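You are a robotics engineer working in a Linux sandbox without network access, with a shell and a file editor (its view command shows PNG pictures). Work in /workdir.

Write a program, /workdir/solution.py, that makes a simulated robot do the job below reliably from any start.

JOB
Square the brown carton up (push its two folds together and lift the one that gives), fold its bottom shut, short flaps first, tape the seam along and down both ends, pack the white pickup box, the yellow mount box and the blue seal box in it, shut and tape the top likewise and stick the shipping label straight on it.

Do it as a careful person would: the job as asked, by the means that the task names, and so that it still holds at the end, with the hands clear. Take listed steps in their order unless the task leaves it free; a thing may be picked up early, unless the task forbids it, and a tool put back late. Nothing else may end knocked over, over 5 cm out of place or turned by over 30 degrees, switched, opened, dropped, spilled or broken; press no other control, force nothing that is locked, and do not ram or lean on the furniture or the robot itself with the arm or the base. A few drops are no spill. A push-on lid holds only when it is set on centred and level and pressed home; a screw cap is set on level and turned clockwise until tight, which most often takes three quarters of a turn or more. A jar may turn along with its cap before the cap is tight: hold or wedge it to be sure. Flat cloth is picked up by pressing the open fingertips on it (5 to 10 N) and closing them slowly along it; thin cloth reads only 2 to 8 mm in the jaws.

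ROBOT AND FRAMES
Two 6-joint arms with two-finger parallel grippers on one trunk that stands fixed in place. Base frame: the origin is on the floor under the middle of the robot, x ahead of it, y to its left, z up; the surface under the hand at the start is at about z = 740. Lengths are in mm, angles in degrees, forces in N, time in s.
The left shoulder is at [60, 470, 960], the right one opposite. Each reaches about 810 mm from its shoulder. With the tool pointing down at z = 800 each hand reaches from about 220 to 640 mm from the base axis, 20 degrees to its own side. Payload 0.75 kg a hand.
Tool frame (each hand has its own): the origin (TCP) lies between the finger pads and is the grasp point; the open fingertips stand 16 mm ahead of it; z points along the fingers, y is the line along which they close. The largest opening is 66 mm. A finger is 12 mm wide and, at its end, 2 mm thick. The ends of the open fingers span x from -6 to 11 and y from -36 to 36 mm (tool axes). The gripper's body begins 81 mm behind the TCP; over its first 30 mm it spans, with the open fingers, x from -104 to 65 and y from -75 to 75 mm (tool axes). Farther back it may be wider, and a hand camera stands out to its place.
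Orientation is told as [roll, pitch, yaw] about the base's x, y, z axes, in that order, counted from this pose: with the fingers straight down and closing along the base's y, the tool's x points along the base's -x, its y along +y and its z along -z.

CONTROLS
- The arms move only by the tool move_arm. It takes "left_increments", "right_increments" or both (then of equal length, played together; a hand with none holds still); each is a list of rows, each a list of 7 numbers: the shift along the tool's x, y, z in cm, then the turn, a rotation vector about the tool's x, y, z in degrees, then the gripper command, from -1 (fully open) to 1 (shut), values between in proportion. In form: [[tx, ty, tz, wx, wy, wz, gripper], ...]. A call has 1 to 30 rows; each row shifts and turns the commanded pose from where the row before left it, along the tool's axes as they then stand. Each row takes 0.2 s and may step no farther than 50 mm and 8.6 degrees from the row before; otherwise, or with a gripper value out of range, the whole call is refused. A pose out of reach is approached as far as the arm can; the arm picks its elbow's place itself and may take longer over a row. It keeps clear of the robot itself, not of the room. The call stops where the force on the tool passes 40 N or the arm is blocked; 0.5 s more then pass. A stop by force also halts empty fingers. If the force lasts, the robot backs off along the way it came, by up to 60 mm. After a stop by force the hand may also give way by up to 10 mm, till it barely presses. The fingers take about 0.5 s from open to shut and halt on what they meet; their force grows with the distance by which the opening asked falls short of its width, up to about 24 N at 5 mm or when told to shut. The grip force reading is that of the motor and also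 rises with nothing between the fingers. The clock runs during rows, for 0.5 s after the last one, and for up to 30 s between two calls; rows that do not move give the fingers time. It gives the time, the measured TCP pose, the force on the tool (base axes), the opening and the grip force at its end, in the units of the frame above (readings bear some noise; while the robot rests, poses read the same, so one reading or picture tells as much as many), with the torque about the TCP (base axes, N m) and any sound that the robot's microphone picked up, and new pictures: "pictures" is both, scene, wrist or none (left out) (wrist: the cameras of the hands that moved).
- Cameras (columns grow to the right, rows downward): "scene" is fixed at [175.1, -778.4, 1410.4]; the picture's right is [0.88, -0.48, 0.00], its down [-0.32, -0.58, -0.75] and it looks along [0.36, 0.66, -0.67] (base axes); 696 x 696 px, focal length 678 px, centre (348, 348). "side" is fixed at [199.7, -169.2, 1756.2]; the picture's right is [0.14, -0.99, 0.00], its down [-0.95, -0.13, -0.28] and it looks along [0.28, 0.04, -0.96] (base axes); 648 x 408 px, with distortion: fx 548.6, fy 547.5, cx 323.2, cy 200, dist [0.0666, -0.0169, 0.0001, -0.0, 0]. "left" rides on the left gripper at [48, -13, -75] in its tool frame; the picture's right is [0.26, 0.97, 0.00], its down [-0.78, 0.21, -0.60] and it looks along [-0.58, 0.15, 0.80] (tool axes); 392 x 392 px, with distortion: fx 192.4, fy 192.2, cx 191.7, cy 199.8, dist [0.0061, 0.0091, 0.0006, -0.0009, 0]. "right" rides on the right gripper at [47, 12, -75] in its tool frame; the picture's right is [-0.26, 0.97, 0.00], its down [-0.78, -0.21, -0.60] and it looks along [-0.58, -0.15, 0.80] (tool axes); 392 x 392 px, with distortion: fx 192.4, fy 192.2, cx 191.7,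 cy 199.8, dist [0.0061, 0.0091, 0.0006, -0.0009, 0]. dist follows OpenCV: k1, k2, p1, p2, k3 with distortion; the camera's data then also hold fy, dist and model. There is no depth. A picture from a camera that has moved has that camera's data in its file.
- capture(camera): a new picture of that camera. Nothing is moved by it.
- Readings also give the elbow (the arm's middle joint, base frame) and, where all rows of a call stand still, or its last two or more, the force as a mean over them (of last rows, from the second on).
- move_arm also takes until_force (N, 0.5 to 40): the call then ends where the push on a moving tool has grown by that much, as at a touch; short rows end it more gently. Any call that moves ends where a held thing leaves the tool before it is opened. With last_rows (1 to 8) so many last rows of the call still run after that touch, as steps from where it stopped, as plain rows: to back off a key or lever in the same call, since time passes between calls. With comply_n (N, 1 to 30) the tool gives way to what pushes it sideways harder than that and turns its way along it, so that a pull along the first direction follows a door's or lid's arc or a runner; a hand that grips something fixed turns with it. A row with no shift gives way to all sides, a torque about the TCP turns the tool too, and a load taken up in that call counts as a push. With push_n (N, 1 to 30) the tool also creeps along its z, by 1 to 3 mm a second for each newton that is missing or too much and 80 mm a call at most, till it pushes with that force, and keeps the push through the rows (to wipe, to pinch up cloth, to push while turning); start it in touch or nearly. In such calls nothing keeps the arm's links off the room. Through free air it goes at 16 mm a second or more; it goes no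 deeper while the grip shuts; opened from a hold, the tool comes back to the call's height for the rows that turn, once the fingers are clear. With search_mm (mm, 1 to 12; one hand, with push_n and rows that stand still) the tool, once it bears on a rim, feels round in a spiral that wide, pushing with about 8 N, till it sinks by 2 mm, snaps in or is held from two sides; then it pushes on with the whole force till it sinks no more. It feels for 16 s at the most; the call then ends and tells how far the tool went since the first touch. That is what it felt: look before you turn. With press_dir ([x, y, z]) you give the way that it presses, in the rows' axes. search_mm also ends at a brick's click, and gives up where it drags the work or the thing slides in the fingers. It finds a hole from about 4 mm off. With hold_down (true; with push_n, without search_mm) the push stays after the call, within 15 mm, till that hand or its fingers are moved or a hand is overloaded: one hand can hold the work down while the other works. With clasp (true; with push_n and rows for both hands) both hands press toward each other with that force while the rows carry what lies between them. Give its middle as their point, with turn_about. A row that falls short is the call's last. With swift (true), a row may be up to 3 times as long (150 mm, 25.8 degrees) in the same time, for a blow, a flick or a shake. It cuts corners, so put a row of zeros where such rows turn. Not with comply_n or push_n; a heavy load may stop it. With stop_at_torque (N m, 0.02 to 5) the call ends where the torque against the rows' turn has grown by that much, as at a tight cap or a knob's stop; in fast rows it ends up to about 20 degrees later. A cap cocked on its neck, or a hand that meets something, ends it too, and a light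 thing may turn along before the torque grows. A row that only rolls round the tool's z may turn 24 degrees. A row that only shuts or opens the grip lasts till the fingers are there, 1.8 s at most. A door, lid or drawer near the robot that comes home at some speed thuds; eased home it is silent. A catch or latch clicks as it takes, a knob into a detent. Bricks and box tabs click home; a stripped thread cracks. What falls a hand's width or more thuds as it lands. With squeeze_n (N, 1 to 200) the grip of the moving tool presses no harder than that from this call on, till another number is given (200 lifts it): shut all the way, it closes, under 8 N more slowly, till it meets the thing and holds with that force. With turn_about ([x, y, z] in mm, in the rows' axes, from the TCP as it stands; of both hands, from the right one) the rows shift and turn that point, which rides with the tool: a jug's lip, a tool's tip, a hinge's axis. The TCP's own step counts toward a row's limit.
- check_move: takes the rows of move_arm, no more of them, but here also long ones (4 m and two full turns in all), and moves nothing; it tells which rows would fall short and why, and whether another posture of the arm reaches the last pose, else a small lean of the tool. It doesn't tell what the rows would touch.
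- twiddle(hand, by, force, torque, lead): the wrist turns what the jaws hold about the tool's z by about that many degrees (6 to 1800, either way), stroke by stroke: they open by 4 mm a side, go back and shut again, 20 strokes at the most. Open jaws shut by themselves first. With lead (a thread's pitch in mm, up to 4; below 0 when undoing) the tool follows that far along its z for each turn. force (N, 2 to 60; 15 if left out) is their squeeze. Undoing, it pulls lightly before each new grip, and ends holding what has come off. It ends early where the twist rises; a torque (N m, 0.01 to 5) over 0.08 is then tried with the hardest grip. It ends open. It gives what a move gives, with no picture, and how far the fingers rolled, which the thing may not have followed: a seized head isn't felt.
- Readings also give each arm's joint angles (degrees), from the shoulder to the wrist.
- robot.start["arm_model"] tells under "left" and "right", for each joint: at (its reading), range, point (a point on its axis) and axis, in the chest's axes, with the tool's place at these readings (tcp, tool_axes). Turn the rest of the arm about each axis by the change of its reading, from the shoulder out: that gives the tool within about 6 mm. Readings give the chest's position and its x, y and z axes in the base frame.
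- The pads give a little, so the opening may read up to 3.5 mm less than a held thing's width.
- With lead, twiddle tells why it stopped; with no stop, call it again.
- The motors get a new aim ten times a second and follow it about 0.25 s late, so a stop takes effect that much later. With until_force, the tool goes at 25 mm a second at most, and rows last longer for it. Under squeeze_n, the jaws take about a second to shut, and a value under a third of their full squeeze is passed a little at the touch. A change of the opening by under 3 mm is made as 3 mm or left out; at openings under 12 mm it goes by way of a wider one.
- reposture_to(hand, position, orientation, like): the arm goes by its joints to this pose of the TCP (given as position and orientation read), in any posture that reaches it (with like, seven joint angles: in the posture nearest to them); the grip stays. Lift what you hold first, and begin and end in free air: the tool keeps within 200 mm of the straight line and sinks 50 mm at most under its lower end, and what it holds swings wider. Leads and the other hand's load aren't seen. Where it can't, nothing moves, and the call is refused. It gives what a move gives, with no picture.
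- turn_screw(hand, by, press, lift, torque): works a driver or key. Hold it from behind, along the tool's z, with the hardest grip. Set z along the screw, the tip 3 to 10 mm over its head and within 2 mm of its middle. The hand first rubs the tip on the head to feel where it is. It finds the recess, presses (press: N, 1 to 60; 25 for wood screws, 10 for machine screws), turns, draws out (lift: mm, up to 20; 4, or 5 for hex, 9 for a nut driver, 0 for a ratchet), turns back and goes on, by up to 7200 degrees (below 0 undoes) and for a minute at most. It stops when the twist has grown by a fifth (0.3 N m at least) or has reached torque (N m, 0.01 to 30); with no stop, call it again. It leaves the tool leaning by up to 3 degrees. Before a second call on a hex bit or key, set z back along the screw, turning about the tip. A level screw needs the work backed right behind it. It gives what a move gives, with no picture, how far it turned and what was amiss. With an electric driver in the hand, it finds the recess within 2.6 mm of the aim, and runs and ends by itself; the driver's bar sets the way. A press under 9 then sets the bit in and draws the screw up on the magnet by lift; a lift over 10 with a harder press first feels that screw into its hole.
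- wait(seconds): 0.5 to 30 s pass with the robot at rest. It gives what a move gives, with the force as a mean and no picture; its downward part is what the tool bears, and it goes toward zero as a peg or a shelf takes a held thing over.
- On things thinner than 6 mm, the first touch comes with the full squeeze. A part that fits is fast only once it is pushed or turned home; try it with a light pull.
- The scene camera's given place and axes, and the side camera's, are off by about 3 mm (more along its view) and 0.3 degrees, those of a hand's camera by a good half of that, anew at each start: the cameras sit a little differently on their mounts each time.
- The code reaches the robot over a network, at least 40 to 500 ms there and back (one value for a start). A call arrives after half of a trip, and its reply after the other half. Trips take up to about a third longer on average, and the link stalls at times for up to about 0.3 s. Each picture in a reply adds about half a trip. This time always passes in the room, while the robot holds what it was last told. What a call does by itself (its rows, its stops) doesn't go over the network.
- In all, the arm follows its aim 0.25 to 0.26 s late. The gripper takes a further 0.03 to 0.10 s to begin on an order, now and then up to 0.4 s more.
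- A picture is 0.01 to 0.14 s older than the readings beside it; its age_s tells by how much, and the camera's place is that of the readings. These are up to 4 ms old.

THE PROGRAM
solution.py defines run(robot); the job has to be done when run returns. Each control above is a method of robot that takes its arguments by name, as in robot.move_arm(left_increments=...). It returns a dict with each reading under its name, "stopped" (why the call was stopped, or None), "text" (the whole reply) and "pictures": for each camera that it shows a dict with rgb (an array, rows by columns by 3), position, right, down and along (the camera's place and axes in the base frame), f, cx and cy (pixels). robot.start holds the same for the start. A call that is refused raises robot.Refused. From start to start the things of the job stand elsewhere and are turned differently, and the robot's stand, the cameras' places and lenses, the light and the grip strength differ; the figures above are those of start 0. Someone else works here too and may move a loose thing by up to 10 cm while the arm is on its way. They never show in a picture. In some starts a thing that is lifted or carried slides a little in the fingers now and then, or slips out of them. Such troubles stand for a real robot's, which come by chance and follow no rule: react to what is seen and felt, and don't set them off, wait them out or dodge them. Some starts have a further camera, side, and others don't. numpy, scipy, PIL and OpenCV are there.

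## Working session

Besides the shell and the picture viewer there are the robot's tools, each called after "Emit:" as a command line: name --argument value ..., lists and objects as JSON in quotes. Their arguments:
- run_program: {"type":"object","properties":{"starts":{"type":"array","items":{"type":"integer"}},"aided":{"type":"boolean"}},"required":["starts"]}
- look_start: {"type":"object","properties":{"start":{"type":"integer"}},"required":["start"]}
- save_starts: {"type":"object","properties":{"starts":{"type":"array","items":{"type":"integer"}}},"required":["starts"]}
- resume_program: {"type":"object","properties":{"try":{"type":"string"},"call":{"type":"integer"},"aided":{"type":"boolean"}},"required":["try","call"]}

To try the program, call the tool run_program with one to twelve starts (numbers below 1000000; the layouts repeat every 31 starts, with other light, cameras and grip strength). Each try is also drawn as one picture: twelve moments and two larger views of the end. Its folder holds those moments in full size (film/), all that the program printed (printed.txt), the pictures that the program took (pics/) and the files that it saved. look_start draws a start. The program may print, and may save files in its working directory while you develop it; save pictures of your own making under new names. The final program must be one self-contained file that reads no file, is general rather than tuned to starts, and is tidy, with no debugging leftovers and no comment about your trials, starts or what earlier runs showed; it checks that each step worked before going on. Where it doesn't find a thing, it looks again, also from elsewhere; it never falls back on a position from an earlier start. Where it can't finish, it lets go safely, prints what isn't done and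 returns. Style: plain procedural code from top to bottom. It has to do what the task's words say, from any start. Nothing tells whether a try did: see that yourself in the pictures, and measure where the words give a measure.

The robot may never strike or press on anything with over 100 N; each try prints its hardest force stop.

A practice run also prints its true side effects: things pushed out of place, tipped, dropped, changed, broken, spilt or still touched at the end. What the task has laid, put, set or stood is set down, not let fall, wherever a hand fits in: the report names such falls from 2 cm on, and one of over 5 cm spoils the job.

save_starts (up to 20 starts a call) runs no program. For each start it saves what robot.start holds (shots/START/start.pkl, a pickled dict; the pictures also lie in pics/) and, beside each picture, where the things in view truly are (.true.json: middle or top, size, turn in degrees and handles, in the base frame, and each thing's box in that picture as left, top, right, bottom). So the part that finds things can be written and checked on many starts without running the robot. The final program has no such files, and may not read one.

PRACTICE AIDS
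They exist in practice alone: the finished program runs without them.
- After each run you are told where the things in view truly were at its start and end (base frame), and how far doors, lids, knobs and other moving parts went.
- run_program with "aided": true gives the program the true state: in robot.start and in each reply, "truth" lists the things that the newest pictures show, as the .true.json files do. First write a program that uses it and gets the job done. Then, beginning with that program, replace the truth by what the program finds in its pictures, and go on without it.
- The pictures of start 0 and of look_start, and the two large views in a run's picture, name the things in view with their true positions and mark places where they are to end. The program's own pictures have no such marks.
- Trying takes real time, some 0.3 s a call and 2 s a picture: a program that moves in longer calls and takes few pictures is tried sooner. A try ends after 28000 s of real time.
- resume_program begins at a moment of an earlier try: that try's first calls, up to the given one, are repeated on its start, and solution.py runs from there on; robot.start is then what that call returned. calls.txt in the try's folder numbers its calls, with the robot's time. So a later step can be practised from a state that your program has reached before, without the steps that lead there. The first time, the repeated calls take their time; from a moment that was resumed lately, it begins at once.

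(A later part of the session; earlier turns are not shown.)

```bash
cd /workdir; ls; ls dev dev/p; wc -l dev/p/*.py
```

```text
dev
pics
runs
shots
solution.py
start0
dev:
__pycache__
base.py
build.sh
cal.pkl
cal1.pkl
cal1.py
cal2.py
cal3.py
col.py
crop.py
dall
dry.py
dryrun.py
ds.py
ed.py
fr.py
gun.py
h.py
kt.py
l
lay.py
layouts.pkl
mock.py
mont.py
mv.py
p
prog.py
t_cal.py
t_col.py
t_find.py
t_gun.py
t_model.py
t_model2.py
tapef.py
top.py
tp.py
undef.py
views.py
vis.py

dev/p:
0_geometry.py
1_0motion.py
1a_shapes.py
2_vision.py
3_survey.py
4_handling.py
5_erect.py
6_flaps.py
7_tape.py
8_pack.py
9_run.py
  241 dev/p/0_geometry.py
  293 dev/p/1_0motion.py
   70 dev/p/1a_shapes.py
  223 dev/p/2_vision.py
  219 dev/p/3_survey.py
  117 dev/p/4_handling.py
  254 dev/p/5_erect.py
  199 dev/p/6_flaps.py
   82 dev/p/7_tape.py
  146 dev/p/8_pack.py
   69 dev/p/9_run.py
 1913 total
```

```bash
cd /workdir/dev/p; cat 0_geometry.py 1_0motion.py
```

```text
"""Erects a flat carton, tapes its bottom, packs three boxes, tapes its top and labels it.

Lengths are in mm, angles in degrees and forces in N. Poses are 4x4 matrices in the base frame.
Everything is found with the two hand cameras, after the arms have been calibrated on the flat carton.
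"""
from itertools import product
from types import SimpleNamespace

import cv2
import numpy as np
from scipy.ndimage import gaussian_filter, map_coordinates
from scipy.spatial import cKDTree
from scipy.spatial.transform import Rotation


class Trouble(Exception):
    """A step did not work."""


# ---------------------------------------------------------------- geometry

X, Y, Z = np.eye(3)


def sin(angle):
    return np.sin(np.radians(angle))


def cos(angle):
    return np.cos(np.radians(angle))


def wrap(angle, period=360):
    return (angle + period / 2) % period - period / 2


def bearing(vector):
    return np.degrees(np.arctan2(vector[1], vector[0]))


def norm(vector):
    return float(np.linalg.norm(vector))


def unit(vector):
    return np.asarray(vector, float) / norm(vector)


def rx(angle):
    c, s = cos(angle), sin(angle)
    return np.array([[1, 0, 0], [0, c, -s], [0, s, c]])


def ry(angle):
    c, s = cos(angle), sin(angle)
    return np.array([[c, 0, s], [0, 1, 0], [-s, 0, c]])


def rz(angle):
    c, s = cos(angle), sin(angle)
    return np.array([[c, -s, 0], [s, c, 0], [0, 0, 1]])


def rotation(vector):
    return cv2.Rodrigues(np.radians(np.asarray(vector, float)))[0]


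def rotation_vector(matrix):
    return Rotation.from_matrix(matrix).as_rotvec(degrees=True)


def axes(z, y):
    """The orientation with this z axis whose y axis is nearest to y."""
    z = unit(z)
    y = unit(y - z * np.dot(y, z))
    return np.column_stack([np.cross(y, z), y, z])


def pose(position=(0, 0, 0), orientation=np.eye(3)):
    matrix = np.eye(4)
    matrix[:3, :3], matrix[:3, 3] = orientation, position
    return matrix


def turned(orientation, about=(0, 0, 0)):
    return pose(about - orientation @ about, orientation)


def inverse(frame):
    return pose(-frame[:3, :3].T @ frame[:3, 3], frame[:3, :3].T)


def shifted(frame, shift):
    return pose(frame[:3, 3] + shift, frame[:3, :3])


def apply(frame, points):
    return np.asarray(points, float) @ frame[:3, :3].T + frame[:3, 3]


def blend(a, b, share):
    turn = rotation_vector(a[:3, :3].T @ b[:3, :3])
    return pose(a[:3, 3] + (b[:3, 3] - a[:3, 3]) * share, a[:3, :3] @ rotation(turn * share))


def shares(count):
    return np.arange(1, count + 1) / count


# A solid is a cuboid, given as the pose of its middle and its half sizes.
CORNERS = np.array(list(product((-1, 1), repeat=3)), float)
EDGES = np.array([(a, b) for a in range(8) for b in range(a) if np.abs(CORNERS[a] - CORNERS[b]).sum() == 2])


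def cuboid(low, high, frame=np.eye(4)):
    return frame @ pose(np.add(low, high) / 2), np.abs(np.subtract(high, low)) / 2


def placed(frame, solids):
    return [(frame @ middle, half) for middle, half in solids]


def corners(solids):
    return np.array([apply(middle, CORNERS * half) for middle, half in solids])


def wire(solids, spacing):
    """Points along the edges of the solids."""
    return np.vstack([np.linspace(box[a], box[b], int(norm(box[a] - box[b]) / spacing) + 2)
                      for box in corners(solids) for a, b in EDGES])


def gap(points, solids):
    """The least distance of the points from the solids; below zero where one is inside."""
    least = 999.0
    for middle, half in solids:
        out = np.abs((points - middle[:3, 3]) @ middle[:3, :3]) - half
        least = min(least, (np.linalg.norm(np.maximum(out, 0), axis=1) + np.minimum(out.max(1), 0)).min())
    return least


# ---------------------------------------------------------------- the arms' build

LEFT, RIGHT = SIDES = ("left", "right")
OTHER = {LEFT: RIGHT, RIGHT: LEFT}
SIGN = {LEFT: -1, RIGHT: 1}
SHOULDER = {LEFT: np.array([60.0, 470, 960]), RIGHT: np.array([60.0, -470, 960])}
UPPER_ARM, FOREARM, HAND = np.array([60.0, 0, 300]), 300.0, 199.7
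REACH = norm(UPPER_ARM) + FOREARM
LIMITS = np.array([[-175, 175], [-104, 70], [2, 178], [-175, 175], [-105, 126], [-175, 175]], float)
STIFFNESS = np.array([70, 230, 350, 55, 200, 10.0])  # N m per radian
HAND_WEIGHT = np.array([0, 8.5, 7.5, 4, 4, 0])  # the weight at the hand that each joint's motor does not allow for
FRICTION = np.array([0.05, 0.45, 0.25, 0.1, 0.1, 0.1])  # the angle by which each joint trails its aim
TOOL_AXES = np.array([[0, 0, 1.0], [0, 1, 0], [-1, 0, 0]])
DOWN = np.diag([-1.0, 1, -1])
OPEN = 66.0
mounting = {side: np.eye(4) for side in SIDES}  # how far each arm stands off its nominal place

# Points of the hand, in the tool's frame.
TIP, PAD, TIP_EDGE = np.array([3.5, 0, 16]), np.array([3.5, 0, 10]), np.array([9.5, 0, 16])
HAND_BODY = np.vstack([
    wire([cuboid((-43, -75, -102), (27, 75, -81)), cuboid((36, -24, -95), (62, 24, -68)),
          cuboid((-123, -33, -137), (-60, 33, -93))], 10),
    wire([cuboid((-45, -32, -170), (28, 32, -102)), cuboid((-28, -28, -225), (28, 28, -170))], 28)])
FINGER = np.vstack([np.vstack([np.linspace(tip, (x, y, -50), 10), np.linspace((x, y, -58), (x, y, -74), 3)])
                    for tip, x, y in (((-2.5, 0, 16), -33, 0), ((9.5, 0, 16), 26, 0),
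                                      ((-2.5, 2, 16), -33, 27), ((9.5, 2, 16), 26, 27))])


def hand_points(opening):
    finger = FINGER + Y * opening / 2
    return np.vstack([HAND_BODY, finger, finger * (1, -1, 1)])


def chain(side, joints):
    """The tool's pose, and a point on each joint's axis with that axis."""
    s = SIGN[side]
    waist = rz(s * joints[0])
    upper = waist @ ry(joints[1])
    fore = upper @ ry(joints[2] - 90)
    rolled = fore @ rx(s * joints[3])
    bent = rolled @ ry(joints[4])
    elbow = SHOULDER[side] + upper @ UPPER_ARM
    wrist = elbow + FOREARM * fore[:, 0]
    tool = pose(wrist + HAND * bent[:, 0], bent @ rx(s * joints[5]) @ TOOL_AXES)
    points = np.array([SHOULDER[side], SHOULDER[side], elbow, wrist, wrist, wrist])
    spindles = np.array([s * Z, waist[:, 1], waist[:, 1], s * fore[:, 0], rolled[:, 1], s * bent[:, 0]])
    return mounting[side] @ tool, apply(mounting[side], points), spindles


def tool_pose(side, joints):
    return chain(side, joints)[0]


def joints_for(side, tool, near=None):
    """The joint angles for a tool pose, or None where it is too far away."""
    s, tool = SIGN[side], inverse(mounting[side]) @ tool
    wrist = apply(tool, -HAND * Z) - SHOULDER[side]
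    out, span, upper = norm(wrist[:2]), norm(wrist), norm(UPPER_ARM)
    if span > REACH - 0.5:
        return None
    inner = np.degrees(np.arccos(min(1, (upper ** 2 + span ** 2 - FOREARM ** 2) / (2 * upper * span))))
    rise = bearing((out, wrist[2])) + inner
    shoulder = bearing(UPPER_ARM[::2]) - rise
    pitch = -bearing((out - upper * cos(rise), wrist[2] - upper * sin(rise)))
    m = (rz(bearing(wrist)) @ ry(pitch)).T @ tool[:3, :3] @ TOOL_AXES.T
    bend, roll, spin = np.degrees(np.arccos(np.clip(m[0, 0], -1, 1))), bearing((-m[2, 0], m[1, 0])), bearing(m[0, :0:-1])
    both = [np.array([s * bearing(wrist), shoulder, pitch + 90 - shoulder,
                      s * wrap(roll + flip), way * bend, s * wrap(spin + flip)]) for flip, way in ((0, 1), (180, -1))]
    if near is None:
        return both[0] if abs(both[0][3]) < 125 else both[1]
    return min((near + wrap(joints - near) for joints in both), key=lambda joints: np.abs(joints - near).sum())


def margin(joints):
    """How far the joints are from their limits."""
    return -99.0 if joints is None else np.minimum(joints - LIMITS[:, 0], LIMITS[:, 1] - joints).min()


def aimed(point, z, y, at=TIP):
    """The tool pose with these z and y axes that puts the hand's point `at` on `point`."""
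    orientation = axes(z, y)
    return pose(point - orientation @ at, orientation)


def leaning(point, tilt, towards, roll=0, at=TIP):
    """The tool pose that points `tilt` off straight down, at the bearing `towards`, with `at` on `point`."""
    orientation = rz(towards) @ ry(-tilt) @ DOWN @ rz(roll)
    return pose(point - orientation @ at, orientation)


def eased(side, tool, spare=12, most=64):
    """The pose, leant towards the shoulder about the fingertips as far as the reach needs."""
    tip = apply(tool, TIP)
    hinge = np.cross(unit((tip - SHOULDER[side]) * (1, 1, 0)), Z)
    for angle in range(most):
        leant = turned(rotation(hinge * angle), tip) @ tool
        if norm(apply(inverse(mounting[side]) @ leant, -HAND * Z) - SHOULDER[side]) < REACH - spare:
            return leant
    return tool


# ---------------------------------------------------------------- moving the arms

TABLE = 740.0
FIXTURES = {"stand": cuboid((-420, -700, 735), (178, 700, 835)), "table": cuboid((-500, -1500, 640), (1500, 1500, TABLE))}
REST = np.array([5.0, -15, 85, 0, 100, 5])

# What is known of the arms and of the things on the table; run() fills these in.
world = SimpleNamespace(robot=None)
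arms = {}
things = {}


def say(text):
    print(text, flush=True)


def take_readings(reply):
    for side, arm in arms.items():
        if side + "_position" in reply:
            turn = Rotation.from_euler("xyz", reply[side + "_orientation"], degrees=True).as_matrix()
            coarse = np.delete(reply[side + "_joint angles"], 2)
            fine = joints_for(side, mounting[side] @ pose(reply[side + "_position"], turn @ DOWN), coarse)
            arm.read = fine if fine is not None and np.abs(fine - coarse).max() < 1.5 else coarse
            arm.opening, arm.force = reply[side + "_opening"], np.array(reply[side + "_force"])
    return reply


def joints_now(side):
    return arms[side].read + arms[side].offset


def joints_aimed(side):
    return arms[side].sent + arms[side].offset


def tool_now(side):
    return tool_pose(side, joints_now(side))


def tool_aimed(side):
    return tool_pose(side, joints_aimed(side))


def posture_for(side, tool, later=()):
    """The posture for a pose, with the wrist turned so that the later poses keep the joints off their limits."""
    def room(joints):
        least = margin(joints)
        for pose_ahead in later:
            joints = joints_for(side, eased(side, pose_ahead, 2), joints)
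            least = min(least, margin(joints))
        return min(least, 25)

    joints = joints_for(side, tool)
    if joints is not None:
        joints = max(joints, wrap(joints * (1, 1, 1, 1, -1, 1) + (0, 0, 0, 180, 0, 180)), key=room)
    if margin(joints) < 0:
        raise Trouble(f"the {side} hand cannot reach {np.round(tool[:3, 3])}")
    return joints


def order_for(side, joints):
    """The pose to tell the robot for these readings of the joints."""
    return inverse(mounting[side]) @ tool_pose(side, joints)


def orders_for(side, poses):
    """What to tell the robot so that the hand goes through the poses, despite its sag and the joints' friction."""
    arm, orders = arms[side], []
    joints, way = arm.sent, arm.way
    for goal in poses:
        before, joints = joints, joints_for(side, eased(side, goal, 2, 15), joints + arm.offset)
        if joints is None or margin(joints - arm.offset) < 0:
            raise Trouble(f"the {side} hand cannot reach {np.round(goal[:3, 3])}")
        tool, points, spindles = chain(side, joints)
        torques = HAND_WEIGHT * (np.cross(spindles, apply(tool, -100 * Z) - points) @ Z)
        if arm.held == GUN:
            torques += GUN_WEIGHT * (np.cross(spindles, apply(tool @ arm.hold, GUN_MIDDLE) - points) @ Z)
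        joints = joints - arm.offset
        way = np.clip(way + (joints - before) / 0.2, -1, 1)
        orders.append(order_for(side, joints + np.degrees(torques / 1000 / STIFFNESS) + way * FRICTION))
    return orders, joints, way


def apart(a, b, step, turn):
    return max(norm(b[:3, 3] - a[:3, 3]) / step, norm(rotation_vector(a[:3, :3].T @ b[:3, :3])) / turn)


def divided(stages, step, turn):
    """The stages from the second on, with as many between them as keeps the steps and turns this small."""
    return [{side: blend(a[side], b[side], share) for side in a} for a, b in zip(stages, stages[1:])
            for share in shares(int(max(apart(a[side], b[side], step, turn) for side in a)) + 1)]


def rows_for(side, orders):
    steps = [inverse(a[side]) @ b[side] for a, b in zip(orders, orders[1:])]
    return [[*(step[:3, 3] / 10).tolist(), *rotation_vector(step[:3, :3]).tolist(), 1 - 2 * arms[side].jaws / OPEN]
            for step in steps]


def move(*stages, step=30, turn=7, pause=0, **options):
    """Moves through the stages, each a pose for one hand or both, and gives what was heard on the way."""
    sides, heard = list(stages[0]), ""
    path = divided([{side: tool_aimed(side) for side in sides}, *stages], step, turn) + [stages[-1]] * pause
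    plans = {side: orders_for(side, [stage[side] for stage in path]) for side in sides}
    orders = [{side: arms[side].told for side in sides}]
    orders += divided(orders + [{side: plans[side][0][k] for side in sides} for k in range(len(path))], 49, 8.4)
    for first in range(0, len(orders) - 1, 30):
        rows = {side + "_increments": rows_for(side, orders[first:first + 31]) for side in sides}
        reply = take_readings(world.robot.move_arm(**rows, **options))
        heard += str(reply.get("heard") or "")
        stopped = reply["stopped"] or next((key for key in reply if "out of reach" in key), None)
        if stopped:
            stand_still(sides)
            if "held thing" not in stopped or any(arms[side].load is not None for side in sides):
                raise Trouble(stopped)
            done = min(range(len(path)), key=lambda k: sum(apart(tool_now(side), path[k][side], step, turn) for side in sides))
            return heard + move(*path[min(done + 1, len(path) - 1):], step=step + 1, turn=turn + 0.1, **options)
    for side in sides:
        arm = arms[side]
        arm.told, arm.way = orders[-1][side], plans[side][2]
        arm.sent = joints_for(side, tool_pose(side, plans[side][1]), arm.read)
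    return heard


def stand_still(sides):
    """After a stop, the robot aims at where the hands are."""
    for side in sides:
        arm = arms[side]
        arm.sent, arm.told, arm.way = arm.read.copy(), order_for(side, arm.read), np.zeros(6)


def restate(side):
    """Tells the robot the hand's aim outright; steps that are added up let the aim wander."""
    arm = arms[side]
    turn = Rotation.from_matrix(arm.told[:3, :3] @ DOWN).as_euler("xyz", degrees=True)
    try:
        take_readings(world.robot.reposture_to(hand=side, position=arm.told[:3, 3].tolist(), orientation=turn.tolist(),
                                               like=np.insert(arm.read, 2, 0).tolist()))
    except world.robot.Refused as why:
        note("restate refused", str(why)[:80])
        take_readings(world.robot.wait(seconds=0.5))


def settle(goals, within=1.5, tries=2):
    """Takes out the sag and the friction by which the soft arms fall short of their aim."""
    for _ in range(tries):
        better = {}
        for side, goal in goals.items():
            joints = joints_for(side, goal, joints_now(side))
            if norm(goal[:3, 3] - tool_now(side)[:3, 3]) > within and joints is not None:
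                better[side] = tool_pose(side, joints_aimed(side) + joints - joints_now(side))
        if better:
            move(better)


def near(goals, within):
    return all(norm(apply(goal, TIP) - apply(tool_now(side), TIP)) < within for side, goal in goals.items())


def go(*stages, **options):
    move(*stages, **options)
    settle(stages[-1])


def pushing(side, tool, force, at=TIP):
    """The aim that makes the soft arm push with this force at the hand's point `at` when it stands at `tool`."""
    tool = eased(side, tool, 6, 15)
    joints = joints_for(side, tool, joints_aimed(side))
    if joints is None:
        raise Trouble(f"the {side} hand cannot reach {np.round(tool[:3, 3])}")
    _, points, spindles = chain(side, joints)
    torques = np.cross(spindles, apply(tool, at) - points) @ force / 1000
    return tool_pose(side, joints + np.degrees(torques / STIFFNESS))


def jaws(sides, opening, squeeze=200):
    for side in sides:
        arms[side].jaws = float(np.clip(opening, 0, OPEN))
    move({side: tool_aimed(side) for side in sides}, pause=2, squeeze_n=squeeze)


def raised(goals, height):
    return {side: shifted(goal, height * Z) for side, goal in goals.items()}


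def withdraw(sides, shift):
    move({side: eased(side, shifted(tool_aimed(side), shift), 2) for side in sides})


def obstacles(but=()):
    return [solid for name, solid in FIXTURES.items() if name not in but] + [
        solid for name, thing in things.items() if name not in but and thing.frame is not None
        for solid in placed(thing.frame, thing.solids)]


def arm_points(side, joints):
    """Points of the hand with its load, and points along the middle of the arm's links."""
    tool, points, _ = chain(side, joints)
    hand = hand_points(max(arms[side].opening, arms[side].jaws))
    if arms[side].load is not None:
        hand = np.vstack([hand, arms[side].load])
    return apply(tool, hand), np.vstack([np.linspace(points[2], points[3], 12), np.linspace(points[1], points[2], 8)])


def clearance(side, postures, solids, other=None):
    """The least room that the arm has in these postures, from the solids and from the other arm."""
    hand, links = (np.vstack(part) for part in zip(*(arm_points(side, joints) for joints in postures)))
    far_hand, far_links = map(cKDTree, arm_points(OTHER[side], joints_now(OTHER[side]) if other is None else other))
    room = [gap(hand, solids), gap(links, solids) - 30]
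    for tree, points, thickness in ((far_hand, hand, 0), (far_hand, links, 30), (far_links, hand, 30), (far_links, links, 60)):
        room.append(tree.query(points, distance_upper_bound=thickness + 60)[0].min() - thickness)
    return min(room)


def between(a, b):
    return [a + (b - a) * share for share in shares(int(np.abs(b - a).max() / 4.5) + 1)]


def room_for(stages, but=()):
    """The least room that the arms have in the stages, from their joints' limits and from everything known."""
    solids, least = obstacles(but), 999
    for stage in stages:
        postures = {side: joints_for(side, tool) for side, tool in stage.items()}
        least = min(least, *(4 * (margin(joints) - 3) for joints in postures.values()))
        if least < 0:
            break
        least = min(least, *(clearance(side, [joints], solids, postures.get(OTHER[side], REST))
                             for side, joints in postures.items()))
    return least


def travel(side, goal, but=(), want=25):
    """Takes a hand to a pose, or to a posture, by a way that keeps clear of everything known."""
    start, end = joints_aimed(side), goal if goal.ndim == 1 else posture_for(side, goal)
    solids = obstacles(but)
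    if clearance(side, [end], solids) < 2:
        raise Trouble(f"the {side} hand has no room where it is to go")
    want = min(want, clearance(side, [start, end], solids) - 2)

    def retreats(joints):
        tool = tool_pose(side, joints)
        back = unit((SHOULDER[side] - tool[:3, 3]) * (1, 1, 0))
        shifts = (60 * Z, 140 * Z, 90 * (back + Z), 200 * back + 130 * Z, 100 * back + 240 * Z, -70 * tool[:3, 2])
        vias = [joints_for(side, eased(side, shifted(tool, shift)), joints) for shift in shifts]
        return [[]] + [[via] for via in vias if margin(via) > 6]

    routes = [[start, *a, *middle, *b, end] for a in retreats(start) for b in retreats(end) for middle in ([], [REST])]
    known, best, most = {}, None, -999
    for route in sorted(routes, key=lambda r: np.abs(np.diff(r, axis=0)).max(1).sum()):
        room = 999
        for a, b in zip(route, route[1:]):
            if room > most:
                key = a.tobytes() + b.tobytes()
                if key not in known:
                    known[key] = clearance(side, between(a, b), solids)
                room = min(room, known[key])
        if room > most:
            best, most = route, room
        if most >= want:
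            break
    if most < min(want, 4):
        raise Trouble(f"the {side} hand finds no free way")
    move(*({side: tool_pose(side, joints)} for a, b in zip(best, best[1:]) for joints in between(a, b)), step=46, turn=8.2)
    restate(side)


def rest(*sides):
    for side in sides:
        if np.abs(joints_aimed(side) - REST).max() > 8:
            travel(side, REST)


def bring(stage, *later):
    """Takes both hands to their poses, with the wrists turned as suits the later stages, and the freer hand first."""
    postures = {side: posture_for(side, tool, [ahead[side] for ahead in later]) for side, tool in stage.items()}
    for side in sorted(stage, key=lambda side: -clearance(side, [postures[side]], [])):
        if clearance(side, [postures[side]], []) < 25:
            rest(OTHER[side])
        travel(side, postures[side])


def wake(robot):
    world.robot, world.packed, world.seams = robot, [], 0
    things.clear()
    for side in SIDES:
        mounting[side] = np.eye(4)
        arms[side] = SimpleNamespace(offset=np.zeros(6), held=None, load=None, jaws=OPEN)
    take_readings(robot.start)
    stand_still(SIDES)
    for side, arm in arms.items():
        arm.lens = arm.mount = inverse(tool_now(side)) @ camera_in(robot.start["pictures"][side])
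```

```bash
cd /workdir/dev/p; cat 1a_shapes.py 2_vision.py
```

```text
# ---------------------------------------------------------------- the things' shapes

# The carton's own frame: x along the front wall, y towards the far end, z towards the back wall.
LONG, SHORT, FLAP, CARD = 220.0, 150.0, 75.0, 3.5
HINGE = {"front": 50.5, "right": 47.0, "back": 50.5, "left": 47.0}  # of a wall's flaps, from the wall's middle
OPEN_END, FAR_END = -1, 1  # the end that is being worked on, and the other one
FLAT = 2.0


def carton_shape(skew=90.0, flaps=None):
    """Walls and flaps; skew is the angle between the walls and flaps gives the angle of each (wall, end) that is bent."""
    across = SHORT * np.array([cos(skew), 0, sin(skew)])
    corner = -(across + LONG * X) / 2
    walls = {"front": (pose(corner), LONG), "right": (pose(corner + LONG * X, ry(-skew)), SHORT),
             "back": (pose(-corner, ry(180)), LONG), "left": (pose(corner + across, ry(180 - skew)), SHORT)}
    solids = []
    for name, (frame, length) in walls.items():
        solids.append(cuboid((0, -HINGE[name], -CARD), (length, HINGE[name], 0), frame))
        for end in (OPEN_END, FAR_END):
            hinge = pose(end * HINGE[name] * Y, rx(end * (flaps or {}).get((name, end), 0)))
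            solids.append(cuboid((3, 0, -CARD), (length - 3, end * FLAP, 0), frame @ hinge))
    return solids


def disc(centre, radius, low, high, slices=8):
    half = radius * np.array([cos(90 / slices), sin(90 / slices)])
    return [cuboid((*-half, low), (*half, high), pose((*centre, 0), rz(180 * k / slices))) for k in range(slices)]


def standing(size):
    return [cuboid((-size[0] / 2, -size[1] / 2, 0), (size[0] / 2, size[1] / 2, size[2]))]


def on_table(x, y, yaw):
    return pose((x, y, TABLE), rz(yaw))


def place_of(frame):
    return np.array([*frame[:2, 3], bearing(frame[:2, 0])])


def carton_frame(place, upright, solids):
    """The frame of a carton that lies on its front wall, or stands on its far end, at this x, y and yaw."""
    attitude = pose(orientation=rx(-90 * upright))
    return on_table(*place) @ shifted(attitude, -corners(placed(attitude, solids))[..., 2].min() * Z)


def set_carton(place=None):
    carton = things[CARTON]
    carton.solids = carton_shape(carton.skew, carton.flaps)
    carton.frame = carton_frame(place_of(carton.frame) if place is None else place, carton.upright, carton.solids)


# All other things have their frame on the table, under their middle.
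CARTON, GUN, FEEDER, LEAFLET = "brown carton", "tape gun", "label feeder", "leaflet"
BOXES = {"white box": (110, 40, 34), "yellow box": (85, 46, 40), "blue box": (56, 56, 30)}
FLAT_SHAPE = placed(pose((CARD + SHORT * sin(FLAT) / 2) * Z), carton_shape(FLAT))

LABEL = cuboid((-57, -38, 74.5), (57, 38, 75))
GUN_RED = disc((37, 7.5), 37.8, 52.5, 53.5) + [cuboid((-151, -31.5, 15), (-21.5, -9, 42))]
GUN_WEIGHT, GUN_MIDDLE = 4.2, np.array([25, -5, 29])
ROLLER, ROLLER_RADIUS = np.array([141.5, -50.5, 29]), 12.0
SHAPES = {
    GUN: disc((37, 7.5), 55, 0, 58, 4) + [cuboid((-153, -31, 14), (-22, -9, 44)), cuboid((-45, -40, 0), (125, 0, 4)),
                                          cuboid((90, -45, 0), (135, -20, 56)), *disc(ROLLER[:2], ROLLER_RADIUS, 0, 56, 2)],
    FEEDER: [cuboid((-33, -60, 0), (85, 60, 75)), LABEL],
    LEAFLET: [cuboid((0, -212, 0), (110, 212, 325), pose(orientation=ry(35))), cuboid((0, -212, 0), (195, 212, 20))],
    **{name: standing(size) for name, size in BOXES.items()}}


# ---------------------------------------------------------------- seeing

FINGER_SHADE = np.array([(x, y, z) for z, xs, thickness in ((17, (-7, 11), 4), (-20, (-21, 20), 20), (-50, (-34, 31), 28),
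                                                            (-62, (-30, 30), 28)) for x in xs for y in (-1, thickness)], float)


def camera_in(picture):
    return pose(picture["position"], np.column_stack([picture[axis] for axis in ("right", "down", "along")]))


def camera_of(view):
    return tool_pose(view.side, view.read + arms[view.side].offset) @ arms[view.side].mount


def project(view, camera, points):
    """Column and row of the points in the view's picture, and their depth."""
    local = (points - camera[:3, 3]) @ camera[:3, :3]
    return local[..., :2] / np.maximum(local[..., 2:], 1) * view.focal + view.centre, local[..., 2]


def paint(view, camera, bodies, scale=1):
    """Where the view shows the convex bodies, each given by its corners."""
    image = np.zeros(np.multiply(view.rgb.shape[:2], scale), np.uint8)
    for body in bodies:
        pixels, depth = project(view, camera, body)
        if (depth > 6).sum() > 2:
            pixels = np.clip((pixels[depth > 6] + 0.5) * scale - 0.5, -3000, 3000)
            cv2.fillConvexPoly(image, cv2.convexHull(np.round(pixels * 8).astype(np.int32)), 1, shift=3)
    return image


def sample(image, pixels, order=1, outside=0):
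    return map_coordinates(image, np.moveaxis(pixels, -1, 0)[::-1], order=order, cval=outside)


def snapshot(side):
    picture = world.robot.capture(camera=side)["pictures"][side]
    arm, other = arms[side], OTHER[side]
    read = joints_for(side, mounting[side] @ camera_in(picture) @ inverse(arm.lens), arm.read)
    view = SimpleNamespace(side=side, read=arm.read.copy() if read is None else read,
                           focal=np.array([picture["f"], picture.get("fy", picture["f"])]),
                           centre=np.array([picture["cx"], picture["cy"]]) - 0.5)
    matrix = np.vstack([np.column_stack([np.diag(view.focal), view.centre]), Z])
    view.rgb = cv2.undistort(np.ascontiguousarray(picture["rgb"]), matrix, np.asarray(picture.get("dist", np.zeros(5)), float))
    view.opening, view.other = arm.opening, (arms[other].read.copy(), arms[other].opening)
    return develop(view)


def develop(view):
    """Marks what the robot hides in the view, and gives its colours as logarithms of their ratio to the table's."""
    other = OTHER[view.side]
    tool, points, _ = chain(other, view.other[0] + arms[other].offset)
    limbs = [point + 28 * CORNERS for link in (1, 2) for point in np.linspace(points[link], points[link + 1], 8)]
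    stand = corners([cuboid((60, y, 790), (170, y + 100, 825)) for y in range(-600, 600, 100)])
    hidden = paint(view, camera_of(view), [apply(tool, hand_points(view.other[1])), *limbs, *stand])
    finger = FINGER_SHADE + Y * view.opening / 2
    hidden |= paint(view, arms[view.side].lens, [finger, finger * (1, -1, 1)])
    view.hidden = cv2.dilate(hidden | (view.rgb.max(2) == 0).astype(np.uint8), np.ones((9, 9), np.uint8))
    view.hidden[:3] = view.hidden[-3:] = view.hidden[:, :3] = view.hidden[:, -3:] = 1
    view.colour = gaussian_filter(view.rgb.astype(np.float32), (0.6, 0.6, 0))
    bluish = (brown(view) < -0.6) & (view.hidden == 0)
    table = np.median(view.colour[bluish], axis=0) if bluish.sum() > 1500 else np.array([105, 135, 175])
    view.red, view.green, view.blue = np.moveaxis(np.log((view.colour + 20) / (table + 20)).astype(np.float32), 2, 0)
    return view


def brown(view):
    red, green, blue = np.moveaxis(view.colour, 2, 0)
    return (red - blue) / (red + green + blue + 150) / 0.12


def unprinted(score):
    return cv2.morphologyEx(score, cv2.MORPH_CLOSE, cv2.getStructuringElement(cv2.MORPH_ELLIPSE, (5, 5)))


def white(view):
    return unprinted(np.minimum(view.red / 0.55, (view.blue + 0.15) / 0.3))


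def yellow(view):
    return unprinted((2.2 * view.green - 1.2 * view.red - view.blue) / 0.25)


def blue(view):
    return unprinted((1.7 * view.blue - 0.7 * view.red) / 0.25)


def red(view):
    return (view.red + view.blue - 2 * view.green - 0.15) / 0.4


def warm(view):
    return (view.red - view.blue) / 0.6


def tabletop(view):
    return np.minimum((0.22 - np.abs(view.red - view.blue)) / 0.08, (view.green + 0.6) / 0.1)


def gaze(target, tilt, towards, roll, distance):
    """The tool pose that has the target in the part of the picture that the fingers leave free."""
    return leaning(target, tilt, towards, roll, at=np.array([15, 0, distance]))


def view_from(side, goal):
    travel(side, goal)
    return snapshot(side)


def outline(view, camera, boxes, spacing=5):
    """Points on the outline that the boxes have in the view, as weights on their corners, and the outward normals."""
    first, second = ((np.arange(len(boxes))[:, None] * 8 + end).ravel() for end in EDGES.T)
    ends = boxes.reshape(-1, 3)
    counts = (np.linalg.norm(ends[first] - ends[second], axis=1) / spacing).astype(int)
    share = np.concatenate([(np.arange(count) + 0.5) / max(count, 1) for count in counts])[:, None]
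    first, second = np.repeat(first, counts), np.repeat(second, counts)
    points = ends[first] * (1 - share) + ends[second] * share
    pixels, depth = project(view, camera, points)
    along = project(view, camera, points + (ends[second] - ends[first]) * 0.01)[0] - pixels
    normals = along[:, ::-1] * (1, -1) / (np.linalg.norm(along, axis=1, keepdims=True) + 1e-9)
    filled = paint(view, camera, boxes, 2)
    ahead, behind = (sum(sample(filled, (pixels + way * step * normals) * 2 + 0.5, 0, 1) for step in (0.9, 4)) > 0 for way in (1, -1))
    keep = (ahead != behind) & (depth > 20) & (sample(view.hidden, pixels, 0, 1) == 0)
    return (first[keep], second[keep], share[keep]), (normals * np.where(ahead, -1, 1)[:, None])[keep]


def spots_on(boxes, weights):
    first, second, share = weights
    ends = boxes.reshape(-1, 3)
    return ends[first] * (1 - share) + ends[second] * share


def edges_near(view, score, pixels, normals, reach):
    """The place along each normal where the score falls most steeply, and whether there is such an edge."""
    steps = np.arange(-reach - 1.5, reach + 1.51, 0.5)
    lines = pixels[:, None] + steps[:, None] * normals[:, None]
    fall = gaussian_filter(-2 * np.gradient(sample(score, lines), axis=1), (0, 1)) * (sample(view.hidden, lines, 0, 1) == 0)
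    peak = np.zeros(fall.shape, bool)
    peak[:, 2:-2] = (fall[:, 2:-2] >= fall[:, 1:-3]) & (fall[:, 2:-2] > fall[:, 3:-1]) & (fall[:, 3:-1] != 0) & (fall[:, 1:-3] != 0)
    best = np.clip((fall * peak * (1 - 0.3 * np.abs(steps) / reach)).argmax(1), 1, len(steps) - 2)
    before, at, after = (fall[np.arange(len(best)), best + k] for k in (-1, 0, 1))
    offset = steps[best] + 0.25 * (before - after) / np.minimum(before - 2 * at + after, -1e-6)
    return pixels + offset[:, None] * normals, peak[np.arange(len(best)), best] & (at > 0.15)


def fit(views, tint, scene, guess, spread, reaches=(14, 8, 4, 2.5)):
    """Fits the outline of a model to the edges of a tint in the views.

    scene(values) gives the cameras and the corners of the model's solids. The result is the fitted values,
    the share of the outline that lies on an edge, and the number of outline points that were in sight.
    """
    scores = [tint(view) for view in views]
    values = guess = np.array(guess, float)

    def misses(trial):
        cameras, boxes = scene(trial)
        return np.concatenate([((project(view, camera, spots_on(boxes, weights))[0] - edge) * normals).sum(1)[found]
                               for view, camera, (weights, normals, edge, found) in zip(views, cameras, matches)])

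    for reach in reaches:
        cameras, boxes = scene(values)
        matches = []
        for view, camera, score in zip(views, cameras, scores):
            weights, normals = outline(view, camera, boxes)
            pixels = project(view, camera, spots_on(boxes, weights))[0]
            matches.append((weights, normals, *edges_near(view, score, pixels, normals, reach)))
        miss = misses(values)
        # The last unknown is the width by which blur and dark cut edges make every outline look smaller.
        slopes = np.column_stack([(misses(values + nudge) - miss) * 1000 for nudge in np.diag(spread) / 1000]
                                 + [np.full(len(miss), 0.3)])
        prior, step = np.append((values - guess) / spread, 0), np.zeros(len(values) + 1)
        for width in np.geomspace(reach, max(0.7, reach / 6), 6):
            weighted = slopes.T / (1 + ((miss + slopes @ step) / width) ** 2) / (1 + width ** 2)
            step = -np.linalg.solve(weighted @ slopes + np.eye(len(step)), weighted @ miss + prior)
        values = values + step[:-1] * spread
    in_sight = sum(len(normals) for _, normals, _, _ in matches)
    return values, (np.abs(miss + slopes @ step) < 1.3).sum() / max(in_sight, 1), in_sight


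def fit_shape(views, tint, shape, guess, spread, **options):
    """As fit, for a shape(values) that gives solids in the base frame."""
    cameras = [camera_of(view) for view in views]
    return fit(views, tint, lambda values: (cameras, corners(shape(values))), guess, spread, **options)


def from_above(views, tint, height, area, cell):
    """How much of the tint the views show in each cell of a level plane; area is its least and greatest x and y."""
    xs, ys = (np.arange(low, high, cell) for low, high in np.transpose(area))
    points = np.dstack([*np.meshgrid(xs, ys, indexing="ij"), np.full((len(xs), len(ys)), height)])
    total, weight = np.zeros((2, len(xs), len(ys)))
    for view in views:
        camera = camera_of(view)
        pixels, depth = project(view, camera, points)
        steep = ((camera[2, 3] - height) / np.linalg.norm(points - camera[:3, 3], axis=2)) ** 3
        seen = steep * (depth > 20) * (sample(view.hidden, pixels, 0, 1) == 0)
        total += seen * sample(np.clip(tint(view), 0, 1), pixels)
        weight += seen
    return total / (weight + 0.05), points


def best_place(evidence, points, stencil, radius, yaws):
    """The x, y and yaw at which a stencil agrees best with a map of evidence, and how well."""
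    cell = points[1, 0, 0] - points[0, 0, 0]
    ticks = np.arange(-int(radius / cell), int(radius / cell) + 1) * cell
    grid = np.dstack(np.meshgrid(ticks, ticks, indexing="ij"))
    found = []
    for yaw in yaws:
        inside, around = stencil(*np.moveaxis(grid @ rz(yaw)[:2, :2], 2, 0))
        kernel = inside / inside.sum() - around / around.sum()
        agreement = cv2.filter2D(evidence.astype(np.float32), -1, kernel.astype(np.float32), borderType=cv2.BORDER_CONSTANT)
        cell_of_best = np.unravel_index(agreement.argmax(), agreement.shape)
        found.append((agreement[cell_of_best], (*points[cell_of_best][:2], yaw)))
    merit, place = max(found)
    return np.array(place), merit


def oblong(length, width, rim):
    def stencil(x, y):
        out = np.maximum(np.abs(x) - length / 2, np.abs(y) - width / 2)
        return out < 0, (out >= 0) & (out < rim)
    return stencil
```

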